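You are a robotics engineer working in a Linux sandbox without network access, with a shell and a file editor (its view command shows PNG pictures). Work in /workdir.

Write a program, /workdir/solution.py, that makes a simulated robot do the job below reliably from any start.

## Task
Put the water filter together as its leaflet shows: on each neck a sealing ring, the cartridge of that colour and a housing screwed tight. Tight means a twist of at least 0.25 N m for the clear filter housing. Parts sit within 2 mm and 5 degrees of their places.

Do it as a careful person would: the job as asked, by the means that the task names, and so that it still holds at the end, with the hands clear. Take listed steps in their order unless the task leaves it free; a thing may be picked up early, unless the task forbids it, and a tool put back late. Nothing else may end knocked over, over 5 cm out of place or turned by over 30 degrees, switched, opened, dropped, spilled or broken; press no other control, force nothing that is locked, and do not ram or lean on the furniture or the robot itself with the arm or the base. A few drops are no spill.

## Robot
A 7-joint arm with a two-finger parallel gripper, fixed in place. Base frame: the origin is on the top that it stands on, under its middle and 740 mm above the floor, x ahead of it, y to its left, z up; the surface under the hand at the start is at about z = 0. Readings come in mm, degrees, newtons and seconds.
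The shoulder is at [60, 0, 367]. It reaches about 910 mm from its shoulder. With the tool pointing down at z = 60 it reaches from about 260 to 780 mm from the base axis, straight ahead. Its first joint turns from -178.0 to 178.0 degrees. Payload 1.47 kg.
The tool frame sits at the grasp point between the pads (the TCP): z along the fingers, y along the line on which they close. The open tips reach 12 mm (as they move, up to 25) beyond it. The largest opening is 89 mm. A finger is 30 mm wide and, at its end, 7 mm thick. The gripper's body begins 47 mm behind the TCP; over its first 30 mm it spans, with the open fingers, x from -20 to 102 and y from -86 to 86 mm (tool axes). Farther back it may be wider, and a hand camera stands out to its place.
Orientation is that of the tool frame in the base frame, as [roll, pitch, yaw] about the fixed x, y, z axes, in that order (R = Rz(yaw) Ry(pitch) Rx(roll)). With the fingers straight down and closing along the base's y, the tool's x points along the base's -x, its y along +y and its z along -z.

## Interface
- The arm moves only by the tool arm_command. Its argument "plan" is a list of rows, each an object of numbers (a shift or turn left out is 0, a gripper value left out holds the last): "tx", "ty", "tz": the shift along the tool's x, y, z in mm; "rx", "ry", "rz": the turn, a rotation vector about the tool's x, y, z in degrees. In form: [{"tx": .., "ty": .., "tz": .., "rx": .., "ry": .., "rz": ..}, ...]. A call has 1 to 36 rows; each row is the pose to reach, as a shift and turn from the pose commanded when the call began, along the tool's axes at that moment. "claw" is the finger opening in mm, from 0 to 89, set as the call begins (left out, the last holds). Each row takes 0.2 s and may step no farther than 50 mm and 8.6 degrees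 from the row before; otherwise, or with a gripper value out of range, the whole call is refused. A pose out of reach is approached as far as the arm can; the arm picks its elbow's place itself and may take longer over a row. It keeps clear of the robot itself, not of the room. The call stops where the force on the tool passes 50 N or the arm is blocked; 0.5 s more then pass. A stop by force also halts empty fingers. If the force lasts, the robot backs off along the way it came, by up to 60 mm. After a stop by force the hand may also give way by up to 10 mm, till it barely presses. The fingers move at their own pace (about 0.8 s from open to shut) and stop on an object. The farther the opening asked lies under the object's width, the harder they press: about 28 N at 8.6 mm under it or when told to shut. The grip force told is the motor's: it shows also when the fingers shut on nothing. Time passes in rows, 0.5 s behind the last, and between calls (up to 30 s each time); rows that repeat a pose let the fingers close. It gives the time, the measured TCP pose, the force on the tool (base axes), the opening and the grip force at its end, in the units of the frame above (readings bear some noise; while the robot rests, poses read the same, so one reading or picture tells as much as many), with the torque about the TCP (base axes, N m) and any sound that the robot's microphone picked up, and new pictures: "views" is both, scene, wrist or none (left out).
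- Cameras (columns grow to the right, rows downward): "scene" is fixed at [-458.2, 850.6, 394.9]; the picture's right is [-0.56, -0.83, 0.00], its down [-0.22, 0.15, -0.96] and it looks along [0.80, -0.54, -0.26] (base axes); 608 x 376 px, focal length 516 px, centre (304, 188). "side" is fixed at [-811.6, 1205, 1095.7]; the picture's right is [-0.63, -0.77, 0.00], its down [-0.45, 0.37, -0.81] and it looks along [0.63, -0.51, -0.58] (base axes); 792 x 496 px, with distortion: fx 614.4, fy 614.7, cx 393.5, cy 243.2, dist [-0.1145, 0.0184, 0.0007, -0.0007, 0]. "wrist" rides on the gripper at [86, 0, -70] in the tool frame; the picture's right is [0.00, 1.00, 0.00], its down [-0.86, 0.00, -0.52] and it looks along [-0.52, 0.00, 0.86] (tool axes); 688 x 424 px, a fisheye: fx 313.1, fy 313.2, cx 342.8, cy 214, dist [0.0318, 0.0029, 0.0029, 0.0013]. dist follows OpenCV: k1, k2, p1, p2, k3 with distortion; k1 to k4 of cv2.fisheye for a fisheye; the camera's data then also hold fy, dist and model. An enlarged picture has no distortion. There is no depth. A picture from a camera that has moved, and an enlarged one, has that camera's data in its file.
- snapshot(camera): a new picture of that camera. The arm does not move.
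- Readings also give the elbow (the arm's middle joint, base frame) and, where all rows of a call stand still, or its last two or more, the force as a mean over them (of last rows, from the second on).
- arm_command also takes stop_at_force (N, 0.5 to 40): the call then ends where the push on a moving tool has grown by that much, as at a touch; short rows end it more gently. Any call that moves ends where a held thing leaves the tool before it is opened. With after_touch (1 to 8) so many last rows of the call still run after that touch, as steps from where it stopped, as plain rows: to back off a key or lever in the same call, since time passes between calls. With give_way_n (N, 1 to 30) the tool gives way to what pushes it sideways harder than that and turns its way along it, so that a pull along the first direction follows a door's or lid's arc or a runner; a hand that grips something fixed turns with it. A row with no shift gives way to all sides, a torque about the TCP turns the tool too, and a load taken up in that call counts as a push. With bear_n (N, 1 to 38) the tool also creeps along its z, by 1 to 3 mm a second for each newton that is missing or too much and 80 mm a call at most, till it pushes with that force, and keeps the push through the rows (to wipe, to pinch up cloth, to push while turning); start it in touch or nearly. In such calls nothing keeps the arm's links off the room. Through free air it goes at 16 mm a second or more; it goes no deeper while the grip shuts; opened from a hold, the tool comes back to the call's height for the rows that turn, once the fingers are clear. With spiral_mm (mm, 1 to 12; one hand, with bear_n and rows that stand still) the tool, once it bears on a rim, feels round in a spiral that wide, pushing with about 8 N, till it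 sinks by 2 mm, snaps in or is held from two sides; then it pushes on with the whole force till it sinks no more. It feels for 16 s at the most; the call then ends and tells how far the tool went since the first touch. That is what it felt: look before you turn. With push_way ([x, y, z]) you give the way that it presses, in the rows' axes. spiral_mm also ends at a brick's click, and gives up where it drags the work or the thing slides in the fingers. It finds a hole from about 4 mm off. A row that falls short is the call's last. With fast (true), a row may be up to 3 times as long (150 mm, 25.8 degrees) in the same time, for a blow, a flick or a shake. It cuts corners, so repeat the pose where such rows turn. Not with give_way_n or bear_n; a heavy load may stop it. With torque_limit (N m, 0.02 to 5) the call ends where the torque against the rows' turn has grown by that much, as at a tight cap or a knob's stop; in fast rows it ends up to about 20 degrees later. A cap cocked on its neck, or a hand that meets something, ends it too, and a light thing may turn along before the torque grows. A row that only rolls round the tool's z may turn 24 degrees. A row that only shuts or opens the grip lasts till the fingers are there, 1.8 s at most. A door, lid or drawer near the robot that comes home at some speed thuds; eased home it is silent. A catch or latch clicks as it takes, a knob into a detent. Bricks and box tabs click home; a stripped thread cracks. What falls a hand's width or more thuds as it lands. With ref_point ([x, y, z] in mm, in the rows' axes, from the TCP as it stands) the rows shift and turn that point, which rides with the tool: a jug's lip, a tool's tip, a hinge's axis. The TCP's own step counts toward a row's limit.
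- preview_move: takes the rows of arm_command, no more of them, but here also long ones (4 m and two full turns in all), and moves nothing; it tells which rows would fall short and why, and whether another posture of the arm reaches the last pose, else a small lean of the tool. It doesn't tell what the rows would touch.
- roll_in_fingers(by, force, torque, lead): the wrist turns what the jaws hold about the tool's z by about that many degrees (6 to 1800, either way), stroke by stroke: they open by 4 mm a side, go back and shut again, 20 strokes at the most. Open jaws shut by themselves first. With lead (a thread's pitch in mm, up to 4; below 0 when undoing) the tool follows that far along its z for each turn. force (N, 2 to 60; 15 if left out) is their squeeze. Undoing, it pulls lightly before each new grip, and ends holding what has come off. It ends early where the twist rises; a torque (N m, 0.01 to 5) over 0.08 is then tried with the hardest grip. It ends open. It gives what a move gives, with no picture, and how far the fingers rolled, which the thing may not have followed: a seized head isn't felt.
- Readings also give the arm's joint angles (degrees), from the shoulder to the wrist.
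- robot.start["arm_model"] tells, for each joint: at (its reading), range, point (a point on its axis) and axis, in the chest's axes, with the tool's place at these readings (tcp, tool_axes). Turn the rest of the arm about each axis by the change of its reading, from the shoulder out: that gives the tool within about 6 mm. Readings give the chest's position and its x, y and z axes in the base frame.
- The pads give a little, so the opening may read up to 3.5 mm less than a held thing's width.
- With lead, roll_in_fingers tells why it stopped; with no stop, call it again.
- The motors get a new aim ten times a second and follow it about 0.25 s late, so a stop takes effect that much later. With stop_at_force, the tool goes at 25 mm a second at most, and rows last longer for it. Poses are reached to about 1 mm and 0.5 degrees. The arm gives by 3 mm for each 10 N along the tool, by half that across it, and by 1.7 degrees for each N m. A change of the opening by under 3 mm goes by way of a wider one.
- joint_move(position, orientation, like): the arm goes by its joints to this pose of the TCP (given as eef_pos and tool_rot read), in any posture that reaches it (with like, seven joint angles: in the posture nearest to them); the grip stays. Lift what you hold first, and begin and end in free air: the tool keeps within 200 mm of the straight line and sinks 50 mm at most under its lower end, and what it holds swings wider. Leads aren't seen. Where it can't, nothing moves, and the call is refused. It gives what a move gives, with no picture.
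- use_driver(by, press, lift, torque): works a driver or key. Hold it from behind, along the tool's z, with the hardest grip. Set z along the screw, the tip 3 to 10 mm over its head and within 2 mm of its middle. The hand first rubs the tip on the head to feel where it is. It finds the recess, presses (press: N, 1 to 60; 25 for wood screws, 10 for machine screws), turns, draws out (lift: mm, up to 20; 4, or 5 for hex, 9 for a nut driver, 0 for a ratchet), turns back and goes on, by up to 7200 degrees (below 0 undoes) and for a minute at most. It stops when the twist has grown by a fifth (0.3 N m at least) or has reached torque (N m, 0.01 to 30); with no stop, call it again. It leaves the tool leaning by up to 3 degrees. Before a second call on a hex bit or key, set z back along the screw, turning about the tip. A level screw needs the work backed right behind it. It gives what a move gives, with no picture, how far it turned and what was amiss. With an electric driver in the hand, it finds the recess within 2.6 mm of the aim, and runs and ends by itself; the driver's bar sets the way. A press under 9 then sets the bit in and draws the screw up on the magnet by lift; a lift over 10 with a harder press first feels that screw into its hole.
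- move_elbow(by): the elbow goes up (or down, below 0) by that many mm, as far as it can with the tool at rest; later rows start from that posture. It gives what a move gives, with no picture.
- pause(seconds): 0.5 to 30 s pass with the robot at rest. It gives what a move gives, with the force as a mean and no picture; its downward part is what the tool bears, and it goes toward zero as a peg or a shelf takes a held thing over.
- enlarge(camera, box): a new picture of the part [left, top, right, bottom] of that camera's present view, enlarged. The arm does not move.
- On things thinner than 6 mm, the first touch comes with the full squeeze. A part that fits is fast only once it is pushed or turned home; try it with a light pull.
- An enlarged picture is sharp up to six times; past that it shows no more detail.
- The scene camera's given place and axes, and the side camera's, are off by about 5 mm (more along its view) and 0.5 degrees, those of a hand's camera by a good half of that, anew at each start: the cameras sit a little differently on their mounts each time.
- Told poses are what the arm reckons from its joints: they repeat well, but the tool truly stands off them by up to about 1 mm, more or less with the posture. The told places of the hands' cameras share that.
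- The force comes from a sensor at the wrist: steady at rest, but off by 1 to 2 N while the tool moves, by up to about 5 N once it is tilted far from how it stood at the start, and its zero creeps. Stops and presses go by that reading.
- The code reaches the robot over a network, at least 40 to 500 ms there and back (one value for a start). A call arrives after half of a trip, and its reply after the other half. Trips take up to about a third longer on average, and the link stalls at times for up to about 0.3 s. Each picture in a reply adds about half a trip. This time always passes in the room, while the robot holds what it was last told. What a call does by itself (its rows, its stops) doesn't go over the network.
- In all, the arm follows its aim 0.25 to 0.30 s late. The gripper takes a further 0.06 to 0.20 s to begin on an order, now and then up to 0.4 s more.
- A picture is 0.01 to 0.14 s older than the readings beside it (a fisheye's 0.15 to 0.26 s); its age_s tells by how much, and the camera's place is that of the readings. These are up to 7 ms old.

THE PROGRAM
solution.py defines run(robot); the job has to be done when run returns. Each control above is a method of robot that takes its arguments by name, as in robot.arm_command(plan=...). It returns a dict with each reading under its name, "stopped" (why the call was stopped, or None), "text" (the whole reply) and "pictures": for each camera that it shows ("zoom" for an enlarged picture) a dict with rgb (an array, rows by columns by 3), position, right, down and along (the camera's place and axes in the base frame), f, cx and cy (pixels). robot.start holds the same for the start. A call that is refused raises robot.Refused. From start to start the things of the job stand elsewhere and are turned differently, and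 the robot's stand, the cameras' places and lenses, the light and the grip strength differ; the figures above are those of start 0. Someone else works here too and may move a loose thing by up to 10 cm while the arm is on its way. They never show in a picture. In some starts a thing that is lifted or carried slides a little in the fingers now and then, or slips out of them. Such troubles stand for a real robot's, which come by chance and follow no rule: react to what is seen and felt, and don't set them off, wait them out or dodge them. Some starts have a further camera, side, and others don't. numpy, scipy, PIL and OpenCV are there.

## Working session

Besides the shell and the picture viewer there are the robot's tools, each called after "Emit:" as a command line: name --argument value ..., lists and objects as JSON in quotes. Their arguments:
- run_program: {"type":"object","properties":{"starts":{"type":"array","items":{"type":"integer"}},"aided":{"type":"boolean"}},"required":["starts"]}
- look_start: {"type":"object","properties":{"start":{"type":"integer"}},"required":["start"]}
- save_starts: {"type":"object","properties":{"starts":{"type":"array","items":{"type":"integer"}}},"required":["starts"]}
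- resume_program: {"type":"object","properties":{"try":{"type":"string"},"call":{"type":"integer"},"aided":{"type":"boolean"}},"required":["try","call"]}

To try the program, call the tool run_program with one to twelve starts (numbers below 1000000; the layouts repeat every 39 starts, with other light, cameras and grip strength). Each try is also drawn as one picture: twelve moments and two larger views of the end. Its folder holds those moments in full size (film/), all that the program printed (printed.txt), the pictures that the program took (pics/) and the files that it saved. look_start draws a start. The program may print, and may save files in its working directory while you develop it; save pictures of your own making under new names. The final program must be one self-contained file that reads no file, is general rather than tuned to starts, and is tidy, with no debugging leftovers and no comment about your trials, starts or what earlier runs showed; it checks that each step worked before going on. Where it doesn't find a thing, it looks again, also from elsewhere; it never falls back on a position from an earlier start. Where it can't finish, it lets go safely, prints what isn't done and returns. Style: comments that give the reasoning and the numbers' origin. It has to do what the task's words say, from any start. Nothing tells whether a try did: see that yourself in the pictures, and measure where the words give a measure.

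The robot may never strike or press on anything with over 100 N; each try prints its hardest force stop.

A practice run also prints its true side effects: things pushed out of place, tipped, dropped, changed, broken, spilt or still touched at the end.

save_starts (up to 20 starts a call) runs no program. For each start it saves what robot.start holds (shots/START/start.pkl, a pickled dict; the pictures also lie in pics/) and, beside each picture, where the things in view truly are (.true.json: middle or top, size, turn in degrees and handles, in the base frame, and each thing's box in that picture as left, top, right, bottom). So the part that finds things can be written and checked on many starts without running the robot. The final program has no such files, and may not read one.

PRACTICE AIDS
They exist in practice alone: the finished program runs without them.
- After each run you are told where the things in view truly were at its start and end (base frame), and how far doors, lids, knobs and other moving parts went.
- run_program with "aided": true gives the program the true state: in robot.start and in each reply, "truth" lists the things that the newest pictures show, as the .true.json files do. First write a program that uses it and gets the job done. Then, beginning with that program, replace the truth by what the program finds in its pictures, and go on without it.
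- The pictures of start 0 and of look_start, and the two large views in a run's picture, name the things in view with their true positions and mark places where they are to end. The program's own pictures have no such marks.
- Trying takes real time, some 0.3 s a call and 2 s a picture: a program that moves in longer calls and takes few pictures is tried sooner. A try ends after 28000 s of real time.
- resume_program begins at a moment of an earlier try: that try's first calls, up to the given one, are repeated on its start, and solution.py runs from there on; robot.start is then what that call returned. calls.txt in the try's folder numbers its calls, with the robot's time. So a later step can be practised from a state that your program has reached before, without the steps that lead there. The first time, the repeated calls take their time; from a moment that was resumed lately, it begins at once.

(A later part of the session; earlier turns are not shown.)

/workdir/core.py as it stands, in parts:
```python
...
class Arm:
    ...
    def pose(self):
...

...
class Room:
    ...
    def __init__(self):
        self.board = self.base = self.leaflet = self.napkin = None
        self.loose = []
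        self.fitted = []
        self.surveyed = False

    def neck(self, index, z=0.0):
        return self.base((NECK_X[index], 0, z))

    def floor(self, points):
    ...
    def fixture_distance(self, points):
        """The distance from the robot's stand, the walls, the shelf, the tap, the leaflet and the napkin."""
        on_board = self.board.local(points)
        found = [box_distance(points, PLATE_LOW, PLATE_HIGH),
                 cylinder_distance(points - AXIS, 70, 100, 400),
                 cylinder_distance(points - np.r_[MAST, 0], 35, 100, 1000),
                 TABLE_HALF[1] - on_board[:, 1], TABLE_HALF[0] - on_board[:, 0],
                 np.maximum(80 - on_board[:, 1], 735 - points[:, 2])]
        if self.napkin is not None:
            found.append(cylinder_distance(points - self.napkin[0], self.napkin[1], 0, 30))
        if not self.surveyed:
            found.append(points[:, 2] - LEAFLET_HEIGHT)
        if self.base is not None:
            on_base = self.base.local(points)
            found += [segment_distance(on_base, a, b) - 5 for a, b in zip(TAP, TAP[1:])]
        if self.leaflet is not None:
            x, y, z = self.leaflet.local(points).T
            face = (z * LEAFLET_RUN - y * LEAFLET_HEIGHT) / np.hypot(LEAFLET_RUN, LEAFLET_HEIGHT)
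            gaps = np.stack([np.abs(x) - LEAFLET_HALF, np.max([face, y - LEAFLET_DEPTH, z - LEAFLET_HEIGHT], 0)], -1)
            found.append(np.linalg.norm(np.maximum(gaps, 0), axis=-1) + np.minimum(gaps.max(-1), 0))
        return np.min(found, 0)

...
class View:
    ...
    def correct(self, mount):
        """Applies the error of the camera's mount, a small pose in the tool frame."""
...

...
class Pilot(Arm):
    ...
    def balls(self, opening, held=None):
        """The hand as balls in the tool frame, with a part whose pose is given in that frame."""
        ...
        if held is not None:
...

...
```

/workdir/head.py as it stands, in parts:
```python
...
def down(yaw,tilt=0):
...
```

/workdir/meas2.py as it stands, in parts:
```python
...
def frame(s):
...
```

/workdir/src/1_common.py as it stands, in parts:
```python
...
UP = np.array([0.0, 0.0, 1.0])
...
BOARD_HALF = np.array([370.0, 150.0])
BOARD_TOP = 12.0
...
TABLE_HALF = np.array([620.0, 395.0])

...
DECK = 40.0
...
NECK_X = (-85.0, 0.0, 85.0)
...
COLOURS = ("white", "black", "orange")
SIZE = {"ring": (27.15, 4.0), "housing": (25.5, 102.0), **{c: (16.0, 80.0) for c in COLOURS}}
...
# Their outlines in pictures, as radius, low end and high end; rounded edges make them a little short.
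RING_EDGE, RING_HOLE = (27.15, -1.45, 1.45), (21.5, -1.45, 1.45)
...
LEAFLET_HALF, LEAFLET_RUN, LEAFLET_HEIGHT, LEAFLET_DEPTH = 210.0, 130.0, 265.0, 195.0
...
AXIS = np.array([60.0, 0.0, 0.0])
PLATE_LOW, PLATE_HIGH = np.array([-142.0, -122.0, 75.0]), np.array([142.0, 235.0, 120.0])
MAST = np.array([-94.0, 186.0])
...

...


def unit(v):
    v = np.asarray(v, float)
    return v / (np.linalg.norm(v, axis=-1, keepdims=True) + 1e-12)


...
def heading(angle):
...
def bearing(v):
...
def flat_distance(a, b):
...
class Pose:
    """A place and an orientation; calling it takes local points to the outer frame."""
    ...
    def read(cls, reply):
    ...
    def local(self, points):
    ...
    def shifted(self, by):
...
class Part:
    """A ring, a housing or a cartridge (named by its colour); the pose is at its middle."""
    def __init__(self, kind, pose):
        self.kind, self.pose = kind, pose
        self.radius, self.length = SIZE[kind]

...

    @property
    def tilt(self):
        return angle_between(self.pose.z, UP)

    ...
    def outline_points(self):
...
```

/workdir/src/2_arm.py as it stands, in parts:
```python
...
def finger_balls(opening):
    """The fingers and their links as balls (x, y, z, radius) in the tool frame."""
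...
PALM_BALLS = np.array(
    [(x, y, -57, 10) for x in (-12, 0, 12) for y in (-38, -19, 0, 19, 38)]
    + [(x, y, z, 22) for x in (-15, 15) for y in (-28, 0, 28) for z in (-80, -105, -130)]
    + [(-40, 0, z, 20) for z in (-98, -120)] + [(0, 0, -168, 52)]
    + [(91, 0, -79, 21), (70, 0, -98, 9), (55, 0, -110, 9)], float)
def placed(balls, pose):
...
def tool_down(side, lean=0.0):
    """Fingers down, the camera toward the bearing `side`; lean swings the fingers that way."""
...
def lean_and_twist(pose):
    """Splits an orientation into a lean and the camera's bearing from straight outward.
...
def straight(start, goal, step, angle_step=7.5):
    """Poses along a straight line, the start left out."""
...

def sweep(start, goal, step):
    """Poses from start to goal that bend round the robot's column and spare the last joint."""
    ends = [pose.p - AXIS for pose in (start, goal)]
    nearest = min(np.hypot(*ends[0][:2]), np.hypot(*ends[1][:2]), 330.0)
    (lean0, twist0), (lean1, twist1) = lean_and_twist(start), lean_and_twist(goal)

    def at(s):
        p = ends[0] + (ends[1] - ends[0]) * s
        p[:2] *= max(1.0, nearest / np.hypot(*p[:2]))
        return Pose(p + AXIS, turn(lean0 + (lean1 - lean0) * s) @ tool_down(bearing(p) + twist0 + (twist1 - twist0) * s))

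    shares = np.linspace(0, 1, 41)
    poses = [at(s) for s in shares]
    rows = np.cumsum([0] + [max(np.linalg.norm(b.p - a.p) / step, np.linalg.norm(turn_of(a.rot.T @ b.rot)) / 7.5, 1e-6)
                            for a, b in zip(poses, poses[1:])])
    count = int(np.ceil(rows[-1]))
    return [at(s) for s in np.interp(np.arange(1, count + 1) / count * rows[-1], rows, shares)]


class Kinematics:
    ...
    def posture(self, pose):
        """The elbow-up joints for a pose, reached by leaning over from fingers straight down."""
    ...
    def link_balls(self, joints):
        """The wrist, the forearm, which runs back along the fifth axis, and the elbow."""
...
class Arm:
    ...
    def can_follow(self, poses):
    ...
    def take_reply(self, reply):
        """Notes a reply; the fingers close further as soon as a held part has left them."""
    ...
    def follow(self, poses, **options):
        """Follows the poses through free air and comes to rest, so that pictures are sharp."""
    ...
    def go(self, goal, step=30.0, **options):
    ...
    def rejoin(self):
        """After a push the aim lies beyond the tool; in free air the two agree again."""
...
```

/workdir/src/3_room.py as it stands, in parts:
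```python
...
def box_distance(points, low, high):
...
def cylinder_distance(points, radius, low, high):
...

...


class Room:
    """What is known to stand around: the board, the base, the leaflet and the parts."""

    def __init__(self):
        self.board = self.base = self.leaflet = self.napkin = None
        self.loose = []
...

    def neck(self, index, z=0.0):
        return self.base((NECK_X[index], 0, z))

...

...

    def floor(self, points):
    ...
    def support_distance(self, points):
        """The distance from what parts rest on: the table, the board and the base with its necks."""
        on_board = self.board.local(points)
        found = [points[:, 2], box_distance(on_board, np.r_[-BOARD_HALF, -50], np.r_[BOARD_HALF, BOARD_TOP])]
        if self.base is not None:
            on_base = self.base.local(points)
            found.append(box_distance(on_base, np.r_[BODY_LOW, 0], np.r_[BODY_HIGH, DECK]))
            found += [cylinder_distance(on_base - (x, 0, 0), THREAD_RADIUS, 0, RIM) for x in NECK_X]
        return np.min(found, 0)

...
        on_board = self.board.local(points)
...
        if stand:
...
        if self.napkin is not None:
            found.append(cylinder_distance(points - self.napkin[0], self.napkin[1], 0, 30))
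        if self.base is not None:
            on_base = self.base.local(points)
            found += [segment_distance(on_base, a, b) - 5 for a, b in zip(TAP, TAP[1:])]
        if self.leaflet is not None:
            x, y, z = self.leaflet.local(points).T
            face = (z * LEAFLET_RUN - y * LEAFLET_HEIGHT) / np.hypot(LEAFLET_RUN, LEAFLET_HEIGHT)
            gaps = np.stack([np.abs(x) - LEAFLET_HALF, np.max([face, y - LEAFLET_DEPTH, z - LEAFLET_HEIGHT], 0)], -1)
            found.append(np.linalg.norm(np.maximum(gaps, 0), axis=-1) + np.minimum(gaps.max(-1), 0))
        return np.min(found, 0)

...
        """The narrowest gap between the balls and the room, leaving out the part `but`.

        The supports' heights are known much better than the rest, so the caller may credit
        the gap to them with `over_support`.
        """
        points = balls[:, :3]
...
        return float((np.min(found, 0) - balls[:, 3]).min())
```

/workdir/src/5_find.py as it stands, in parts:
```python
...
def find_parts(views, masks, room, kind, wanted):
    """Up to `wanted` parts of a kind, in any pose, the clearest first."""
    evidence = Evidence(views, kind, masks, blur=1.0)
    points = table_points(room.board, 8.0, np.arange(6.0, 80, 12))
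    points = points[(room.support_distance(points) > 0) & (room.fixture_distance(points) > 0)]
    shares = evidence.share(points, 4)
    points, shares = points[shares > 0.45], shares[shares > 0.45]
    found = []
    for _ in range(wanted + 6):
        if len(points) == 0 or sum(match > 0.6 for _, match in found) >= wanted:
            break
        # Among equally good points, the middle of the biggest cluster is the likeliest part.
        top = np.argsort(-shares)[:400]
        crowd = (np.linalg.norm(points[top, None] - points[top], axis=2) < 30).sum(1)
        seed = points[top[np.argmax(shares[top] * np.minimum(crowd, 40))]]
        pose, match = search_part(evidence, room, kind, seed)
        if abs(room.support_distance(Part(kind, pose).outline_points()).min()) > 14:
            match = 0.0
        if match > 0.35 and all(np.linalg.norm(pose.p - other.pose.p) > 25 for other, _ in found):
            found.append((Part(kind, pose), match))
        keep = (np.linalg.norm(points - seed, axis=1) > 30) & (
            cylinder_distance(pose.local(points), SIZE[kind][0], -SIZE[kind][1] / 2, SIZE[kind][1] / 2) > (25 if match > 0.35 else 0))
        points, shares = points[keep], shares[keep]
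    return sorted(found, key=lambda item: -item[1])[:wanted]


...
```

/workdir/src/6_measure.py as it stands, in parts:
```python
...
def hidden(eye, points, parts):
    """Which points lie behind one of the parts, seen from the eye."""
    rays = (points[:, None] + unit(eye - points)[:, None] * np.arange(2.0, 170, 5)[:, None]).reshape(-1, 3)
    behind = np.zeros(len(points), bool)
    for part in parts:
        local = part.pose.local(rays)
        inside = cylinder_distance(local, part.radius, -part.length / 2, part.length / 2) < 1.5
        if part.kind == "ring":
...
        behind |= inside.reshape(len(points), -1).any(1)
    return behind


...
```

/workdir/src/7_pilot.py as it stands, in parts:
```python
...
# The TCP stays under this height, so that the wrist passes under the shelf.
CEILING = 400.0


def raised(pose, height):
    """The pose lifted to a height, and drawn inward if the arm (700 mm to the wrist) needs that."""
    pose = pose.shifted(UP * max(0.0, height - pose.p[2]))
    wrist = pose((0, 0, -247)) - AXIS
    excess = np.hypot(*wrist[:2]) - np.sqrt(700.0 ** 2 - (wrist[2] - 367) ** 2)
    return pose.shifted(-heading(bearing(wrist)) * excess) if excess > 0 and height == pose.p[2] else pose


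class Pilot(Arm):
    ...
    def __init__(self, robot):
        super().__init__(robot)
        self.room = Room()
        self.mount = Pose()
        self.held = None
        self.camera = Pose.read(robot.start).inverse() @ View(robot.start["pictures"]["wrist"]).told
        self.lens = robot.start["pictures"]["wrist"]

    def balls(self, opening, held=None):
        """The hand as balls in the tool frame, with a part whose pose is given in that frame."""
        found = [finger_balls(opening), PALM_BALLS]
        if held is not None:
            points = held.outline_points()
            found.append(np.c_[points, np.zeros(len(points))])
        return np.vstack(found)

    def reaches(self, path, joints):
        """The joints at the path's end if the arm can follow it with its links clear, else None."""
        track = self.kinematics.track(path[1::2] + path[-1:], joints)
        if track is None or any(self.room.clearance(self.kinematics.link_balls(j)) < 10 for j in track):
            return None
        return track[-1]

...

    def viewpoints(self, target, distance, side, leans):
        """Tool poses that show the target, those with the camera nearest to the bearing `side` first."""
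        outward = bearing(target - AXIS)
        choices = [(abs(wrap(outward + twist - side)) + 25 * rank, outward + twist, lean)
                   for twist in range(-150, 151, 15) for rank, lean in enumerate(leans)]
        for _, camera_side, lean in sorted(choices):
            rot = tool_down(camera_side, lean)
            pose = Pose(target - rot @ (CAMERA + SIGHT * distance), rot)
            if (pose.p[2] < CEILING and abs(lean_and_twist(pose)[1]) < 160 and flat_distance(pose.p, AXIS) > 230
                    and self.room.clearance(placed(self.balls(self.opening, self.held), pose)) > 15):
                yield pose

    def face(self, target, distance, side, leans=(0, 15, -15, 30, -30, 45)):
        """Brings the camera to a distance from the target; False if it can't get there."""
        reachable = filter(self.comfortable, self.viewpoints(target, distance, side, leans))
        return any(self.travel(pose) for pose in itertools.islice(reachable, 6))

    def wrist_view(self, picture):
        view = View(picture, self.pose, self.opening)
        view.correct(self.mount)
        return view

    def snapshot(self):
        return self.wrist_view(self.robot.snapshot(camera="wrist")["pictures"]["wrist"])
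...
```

```bash
cd /workdir && python3 - <<'EOF'
p='src/1_common.py'; s=open(p).read()
s=s.replace('''BOARD_TOP = 12.0
RAIL_TOP = 20.0
''','''BOARD_TOP = 12.0
RAILS_LOW, RAILS_HIGH = np.array([-252.0, -108.0, 0.0]), np.array([-178.0, 108.0, 20.0])
''')
s=s.replace('''        self.radius, self.length = SIZE[kind]
        # A lying cartridge looks the same from both ends until its bore has been seen.
        self.end_known = kind not in COLOURS

    @property
    def name(self):
        return self.kind + " cartridge" if self.kind in COLOURS else self.kind
''','''        self.radius, self.length = SIZE[kind]

    def moved(self, by):
        return Part(self.kind, by @ self.pose)
''')
s=s.replace('''def unit(v):''','''def name_of(kind):
    return kind + " cartridge" if kind in COLOURS else kind


def unit(v):''')
s=s.replace('''# Their outlines''','''# Once fitted, rings and cartridges rest on the deck and housings on their rings.
SEAT = {"ring": DECK, "housing": DECK + 4.0, **{c: DECK for c in COLOURS}}
# Their outlines''')
open(p,'w').write(s)

p='src/3_room.py'; s=open(p).read()
s=s.replace('''        self.fitted = []
        self.surveyed = False

    def neck(self, index, z=0.0):
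        return self.base((NECK_X[index], 0, z))
''','''        self.stacks = [[] for _ in NECK_X]
        # Till things have been found, anything under this height may be in the way.
        self.unknown_height = LEAFLET_HEIGHT

    def neck(self, index, z=0.0):
        return self.base((NECK_X[index], 0, z))

    def seated(self, kind, index):
        return Part(kind, Pose(self.neck(index, SEAT[kind] + SIZE[kind][1] / 2)))

    def parts(self, but=None):
        fitted = [self.seated(kind, index) for index, stack in enumerate(self.stacks) for kind in stack]
        return [part for part in self.loose if part is not but] + fitted
''')
a=s.index('    def fixture_distance'); b=s.index('        if self.napkin is not None:')
s=s[:a]+'''    def fixture_distance(self, points, stand=True):
        """The distance from the walls, the shelf, the robot's stand, the napkin, the tap and the leaflet."""
        on_board = self.board.local(points)
        found = [TABLE_HALF[1] - on_board[:, 1], TABLE_HALF[0] - on_board[:, 0],
                 np.maximum(80 - on_board[:, 1], 735 - points[:, 2]), points[:, 2] - self.unknown_height]
        if stand:
            found += [box_distance(points, PLATE_LOW, PLATE_HIGH), cylinder_distance(points - AXIS, 70, 100, 400),
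                      cylinder_distance(points - np.r_[MAST, 0], 35, 100, 1000)]
'''+s[b:]
s=s.replace('''        if not self.surveyed:
            found.append(points[:, 2] - LEAFLET_HEIGHT)
''','')
a=s.index('    def clearance')
s=s[:a]+'''    def clearance(self, balls, but=None, over_support=0.0, stand=True):
        """The narrowest gap between the balls and the room, leaving out the part `but`.

        The supports' heights are known much better than the rest, so the caller may credit
        the gap to them with `over_support`.
        """
        points = balls[:, :3]
        found = [self.fixture_distance(points, stand), self.support_distance(points) + over_support]
        found += [part_distance(points, part) for part in self.parts(but)]
        return float((np.min(found, 0) - balls[:, 3]).min())
'''
s=s.replace('''class Room:''','''def part_distance(points, part):
    return cylinder_distance(part.pose.local(points), part.radius, -part.length / 2, part.length / 2)


class Room:''')
open(p,'w').write(s)
EOF
grep -n "unknown_height\|surveyed\|fitted" src/*.py ds.py
```

```text
src/1_common.py:33:# The parts: outer radius and length. A part's axis points up once it is fitted.
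src/1_common.py:36:# Once fitted, rings and cartridges rest on the deck and housings on their rings.
src/3_room.py:33:        self.unknown_height = LEAFLET_HEIGHT
src/3_room.py:42:        fitted = [self.seated(kind, index) for index, stack in enumerate(self.stacks) for kind in stack]
src/3_room.py:43:        return [part for part in self.loose if part is not but] + fitted
src/3_room.py:68:                 np.maximum(80 - on_board[:, 1], 735 - points[:, 2]), points[:, 2] - self.unknown_height]
ds.py:31:        room=Room(); room.surveyed=True
```

```bash
cd /workdir && python3 - <<'EOF'
p='src/1_common.py'; s=open(p).read()
s=s.replace('''RAILS_LOW, RAILS_HIGH = np.array([-252.0, -108.0, 0.0]), np.array([-178.0, 108.0, 20.0])
''','''# Three pairs of rails, which hold the rings off the board: their x, the pairs' spacing, and one rail's box.
RAILS_X, RAILS_APART, RAIL_LOW, RAIL_HIGH = -215.0, 95.0, np.array([-34.0, 7.0, 0.0]), np.array([34.0, 11.0, 20.0])
''')
open(p,'w').write(s)
p='src/3_room.py'; s=open(p).read()
s=s.replace('''        """The distance from what parts rest on: the table, the board and the base with its necks."""
        on_board = self.board.local(points)
        found = [points[:, 2], box_distance(on_board, np.r_[-BOARD_HALF, -50], np.r_[BOARD_HALF, BOARD_TOP])]
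''','''        """The distance from what parts rest on: the table, the board, its rails and the base with its necks."""
        on_board = self.board.local(points)
        x, y, z = on_board.T
        by_rail = np.c_[x - RAILS_X, np.minimum(np.abs(y), np.abs(np.abs(y) - RAILS_APART)), z]
        found = [z, box_distance(on_board, np.r_[-BOARD_HALF, -50], np.r_[BOARD_HALF, BOARD_TOP]),
                 box_distance(by_rail, RAIL_LOW, RAIL_HIGH)]
''')
open(p,'w').write(s)

p='src/7_pilot.py'; s=open(p).read()
a=s.index('    def reaches('); b=s.index('    def viewpoints(')
s=s[:a]+'''    def link_gap(self, joints):
        # The arm keeps clear of its own stand by itself.
        return self.room.clearance(self.kinematics.link_balls(joints), stand=False)

    def reaches(self, path):
        """Whether the arm can follow the path with its links clear of the room."""
        track = self.kinematics.track(path[1::2] + path[-1:], self.joints)
        margin = min(10.0, self.link_gap(self.joints) - 2)
        return track is not None and all(self.link_gap(joints) > margin for joints in track) and self.can_follow(path)

    def comfortable(self, pose):
        """Whether the elbow-up posture reaches the pose, its links clear and its elbow not far back."""
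        if abs(lean_and_twist(pose)[1]) > 160:
            return False
        joints = self.kinematics.posture(pose)
        return joints is not None and joints[1] > -50 and self.link_gap(joints) > 15

    def route(self, goal):
        """The lowest clear way to the goal: up, across and down. None if there is none."""
        balls = self.balls(self.opening)

        def clear(poses, margin):
            return all(self.room.clearance(placed(balls, pose)) >= margin for pose in poses)

        start = self.aim
        leaving, arriving = (min(6.0, self.room.clearance(placed(balls, pose)) - 2) for pose in (start, goal))
        # A part is carried low and slowly, so that it would not fall far; the empty hand passes
        # over everything, since things may have been moved.
        step, lowest = (45.0, OVER_PARTS + 35) if self.held is None else (25.0, 0.0)
        for height in np.arange(max(lowest, min(start.p[2], goal.p[2])), CEILING + 1, 15.0):
            first, last = raised(start, height), raised(goal, height)
            if not (clear(straight(start, first, 15.0), leaving) and clear(straight(last, goal, 15.0), arriving)):
                continue
            for bulge in (0.0, 120.0):
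                if clear([first] + sweep(first, last, 20.0, bulge), 12.0):
                    path = straight(start, first, step) + sweep(first, last, step, bulge) + straight(last, goal, step)
                    if self.reaches(path):
                        return path
        return None

    def travel(self, goals):
        """Goes to the first of the goals to which there is a clear way, and gives it; else None."""
        # Left alone, the elbow drifts sideways from move to move.
        if abs((self.reply["elbow"] - AXIS) @ heading(bearing(self.pose((0, 0, -WRIST)) - AXIS) + 90)) > 70:
            self.take_reply(self.robot.move_elbow(by=200))
        for goal in itertools.islice(filter(self.comfortable, goals), 6):
            path = self.route(goal)
            if path is not None:
                self.follow(path)
                return goal
        return None

    def unfold(self):
        """Rises over the leaflet and brings the elbow up, the posture that all ways are planned for."""
        swung_out = abs(self.joints[2]) > 45
        self.go(raised(self.aim, max(self.aim.p[2], CEILING - 20 if swung_out else 320)))
        if not swung_out:
            return
        goal = Pose(self.aim.p, tool_down(bearing(self.aim.p - AXIS)))
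        joints = self.kinematics.posture(goal)
        orientation = Rotation.from_matrix(goal.rot).as_euler("xyz", degrees=True)
        try:
            self.take_reply(self.robot.joint_move(position=goal.p.tolist(), orientation=orientation.tolist(),
                                                  like=(self.joints if joints is None else joints).tolist()))
        except self.robot.Refused:
            self.take_reply(self.robot.move_elbow(by=300))
        self.rejoin()

'''+s[b:]
s=s.replace('''    def balls(self, opening, held=None):
        """The hand as balls in the tool frame, with a part whose pose is given in that frame."""
        found = [finger_balls(opening), PALM_BALLS]
        if held is not None:
            points = held.outline_points()
''','''    def balls(self, opening):
        """The hand and the part in it as balls in the tool frame."""
        found = [finger_balls(opening), PALM_BALLS]
        if self.held is not None:
            points = self.held.outline_points()
''')
s=s.replace('''            if (pose.p[2] < CEILING and abs(lean_and_twist(pose)[1]) < 160 and flat_distance(pose.p, AXIS) > 230
                    and self.room.clearance(placed(self.balls(self.opening, self.held), pose)) > 15):
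''','''            if (pose.p[2] < CEILING and flat_distance(pose.p, AXIS) > 250
                    and self.room.clearance(placed(self.balls(self.opening), pose)) > 15):
''')
s=s.replace('''        reachable = filter(self.comfortable, self.viewpoints(target, distance, side, leans))
        return any(self.travel(pose) for pose in itertools.islice(reachable, 6))
''','''        return self.travel(self.viewpoints(target, distance, side, leans)) is not None
''')
s=s.replace('''        view.correct(self.mount)
        return view
''','''        view.correct(self.mount)
        view.gain = self.gain
        return view
''')
s=s.replace('''        self.mount = Pose()
        self.held = None
''','''        self.mount, self.gain = Pose(), np.ones(3)
        # The part in the fingers, with its pose in the tool frame.
        self.held = None
''')
s=s.replace('''CEILING = 400.0
''','''CEILING = 400.0
# No loose part stands taller than a housing on the board.
OVER_PARTS = 115.0
WRIST = 247.0
''').replace("pose((0, 0, -247))","pose((0, 0, -WRIST))")
s=s.replace('''    pose = pose.shifted(UP * max(0.0, height - pose.p[2]))
    wrist =''','''    if height <= pose.p[2]:
        return pose
    pose = pose.shifted(UP * (height - pose.p[2]))
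    wrist =''').replace('''if excess > 0 and height == pose.p[2] else pose''','''if excess > 0 else pose''')
open(p,'w').write(s)

p='src/2_arm.py'; s=open(p).read()
s=s.replace('''def sweep(start, goal, step):
    """Poses from start to goal that bend round the robot's column and spare the last joint."""''','''def sweep(start, goal, step, bulge=0.0):
    """Poses from start to goal that bend round the robot's column, by `bulge` more, and spare the last joint."""''')
s=s.replace('''        p[:2] *= max(1.0, nearest / np.hypot(*p[:2]))''','''        p[:2] *= max(1.0, (nearest + bulge * np.sin(np.pi * s)) / np.hypot(*p[:2]))''')
open(p,'w').write(s)

p='src/6_measure.py'; s=open(p).read()
s=s.replace('''        local = part.pose.local(rays)
        inside = cylinder_distance(local, part.radius, -part.length / 2, part.length / 2) < 1.5
        if part.kind == "ring":
            inside &= np.hypot(local[:, 0], local[:, 1]) > RING_HOLE[0] - 1
''','''        inside = part_distance(rays, part) < 1.5
        if part.kind == "ring":
            inside &= np.hypot(*part.pose.local(rays)[:, :2].T) > RING_HOLE[0] - 1
''')
open(p,'w').write(s)
p='src/5_find.py'; s=open(p).read()
s=s.replace('''        keep = (np.linalg.norm(points - seed, axis=1) > 30) & (
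            cylinder_distance(pose.local(points), SIZE[kind][0], -SIZE[kind][1] / 2, SIZE[kind][1] / 2) > (25 if match > 0.35 else 0))
''','''        keep = (np.linalg.norm(points - seed, axis=1) > 30) & (part_distance(points, Part(kind, pose)) > (25 if match > 0.35 else 0))
''')
open(p,'w').write(s)
EOF
sed -i 's/room.surveyed=True/room.unknown_height=-np.inf/' ds.py; rm -f runs/*/prep.pkl; ./build.sh; cat t_find.py | head -30
```

```text
from ds import *
import sys,time
np.set_printoptions(precision=0)
for run in RUNS:
    d=load(run)
    if len(sys.argv)>1 and str(d['s']) not in sys.argv[1:]: continue
    V=d['survey']; t=time.time(); room=Room(); room.surveyed=True
    room.board=find_board(V,d['board'].shifted((10,-10,0))); g=white_balance(V,room.board)
    for v in V: v.gain=g
    room.base=find_base(V,room.board); room.leaflet=find_leaflet(V,room.board); room.napkin=find_napkin(V,room.board)
    e=lambda a,b:None if a is None else (b.local(a.p)[:2].round().tolist(),round(wrap(a.yaw-b.yaw),1))
    tl=d['tleaf'][0]; L=Pose.flat(*tl['centre'][:2],tl['yaw'])@Pose((0,-97,0))
    if len(sys.argv)>1: print(d['s'],'board',e(room.board,d['board']),'base',e(room.base,d['tbase']),'leaf',e(room.leaflet,L),'nap',room.napkin and (d['board'].local(room.napkin[0])[:2],round(room.napkin[1])),'t',round(time.time()-t,1))
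    masks=[open_mask(v,room) for v in V]; out=[]
    for kind,n in (('ring',3),('white',1),('black',1),('orange',1),('housing',3)):
        F=find_parts(V,masks,room,kind,n)
        if len(F)<n: out.append('MISSING '+kind)
        for p,m in F:
            q=min((q for q in d['tparts'] if q.kind==kind),key=lambda q:np.linalg.norm(q.pose.p-p.pose.p))
            out.append('%s %.2f e%.0f t%.0f'%(kind[:2],m,np.linalg.norm(q.pose.p-p.pose.p),abs(min(p.tilt,180-p.tilt)-q.tilt)))
    print(d['s'],' | '.join(out),'t',round(time.time()-t,1))
```

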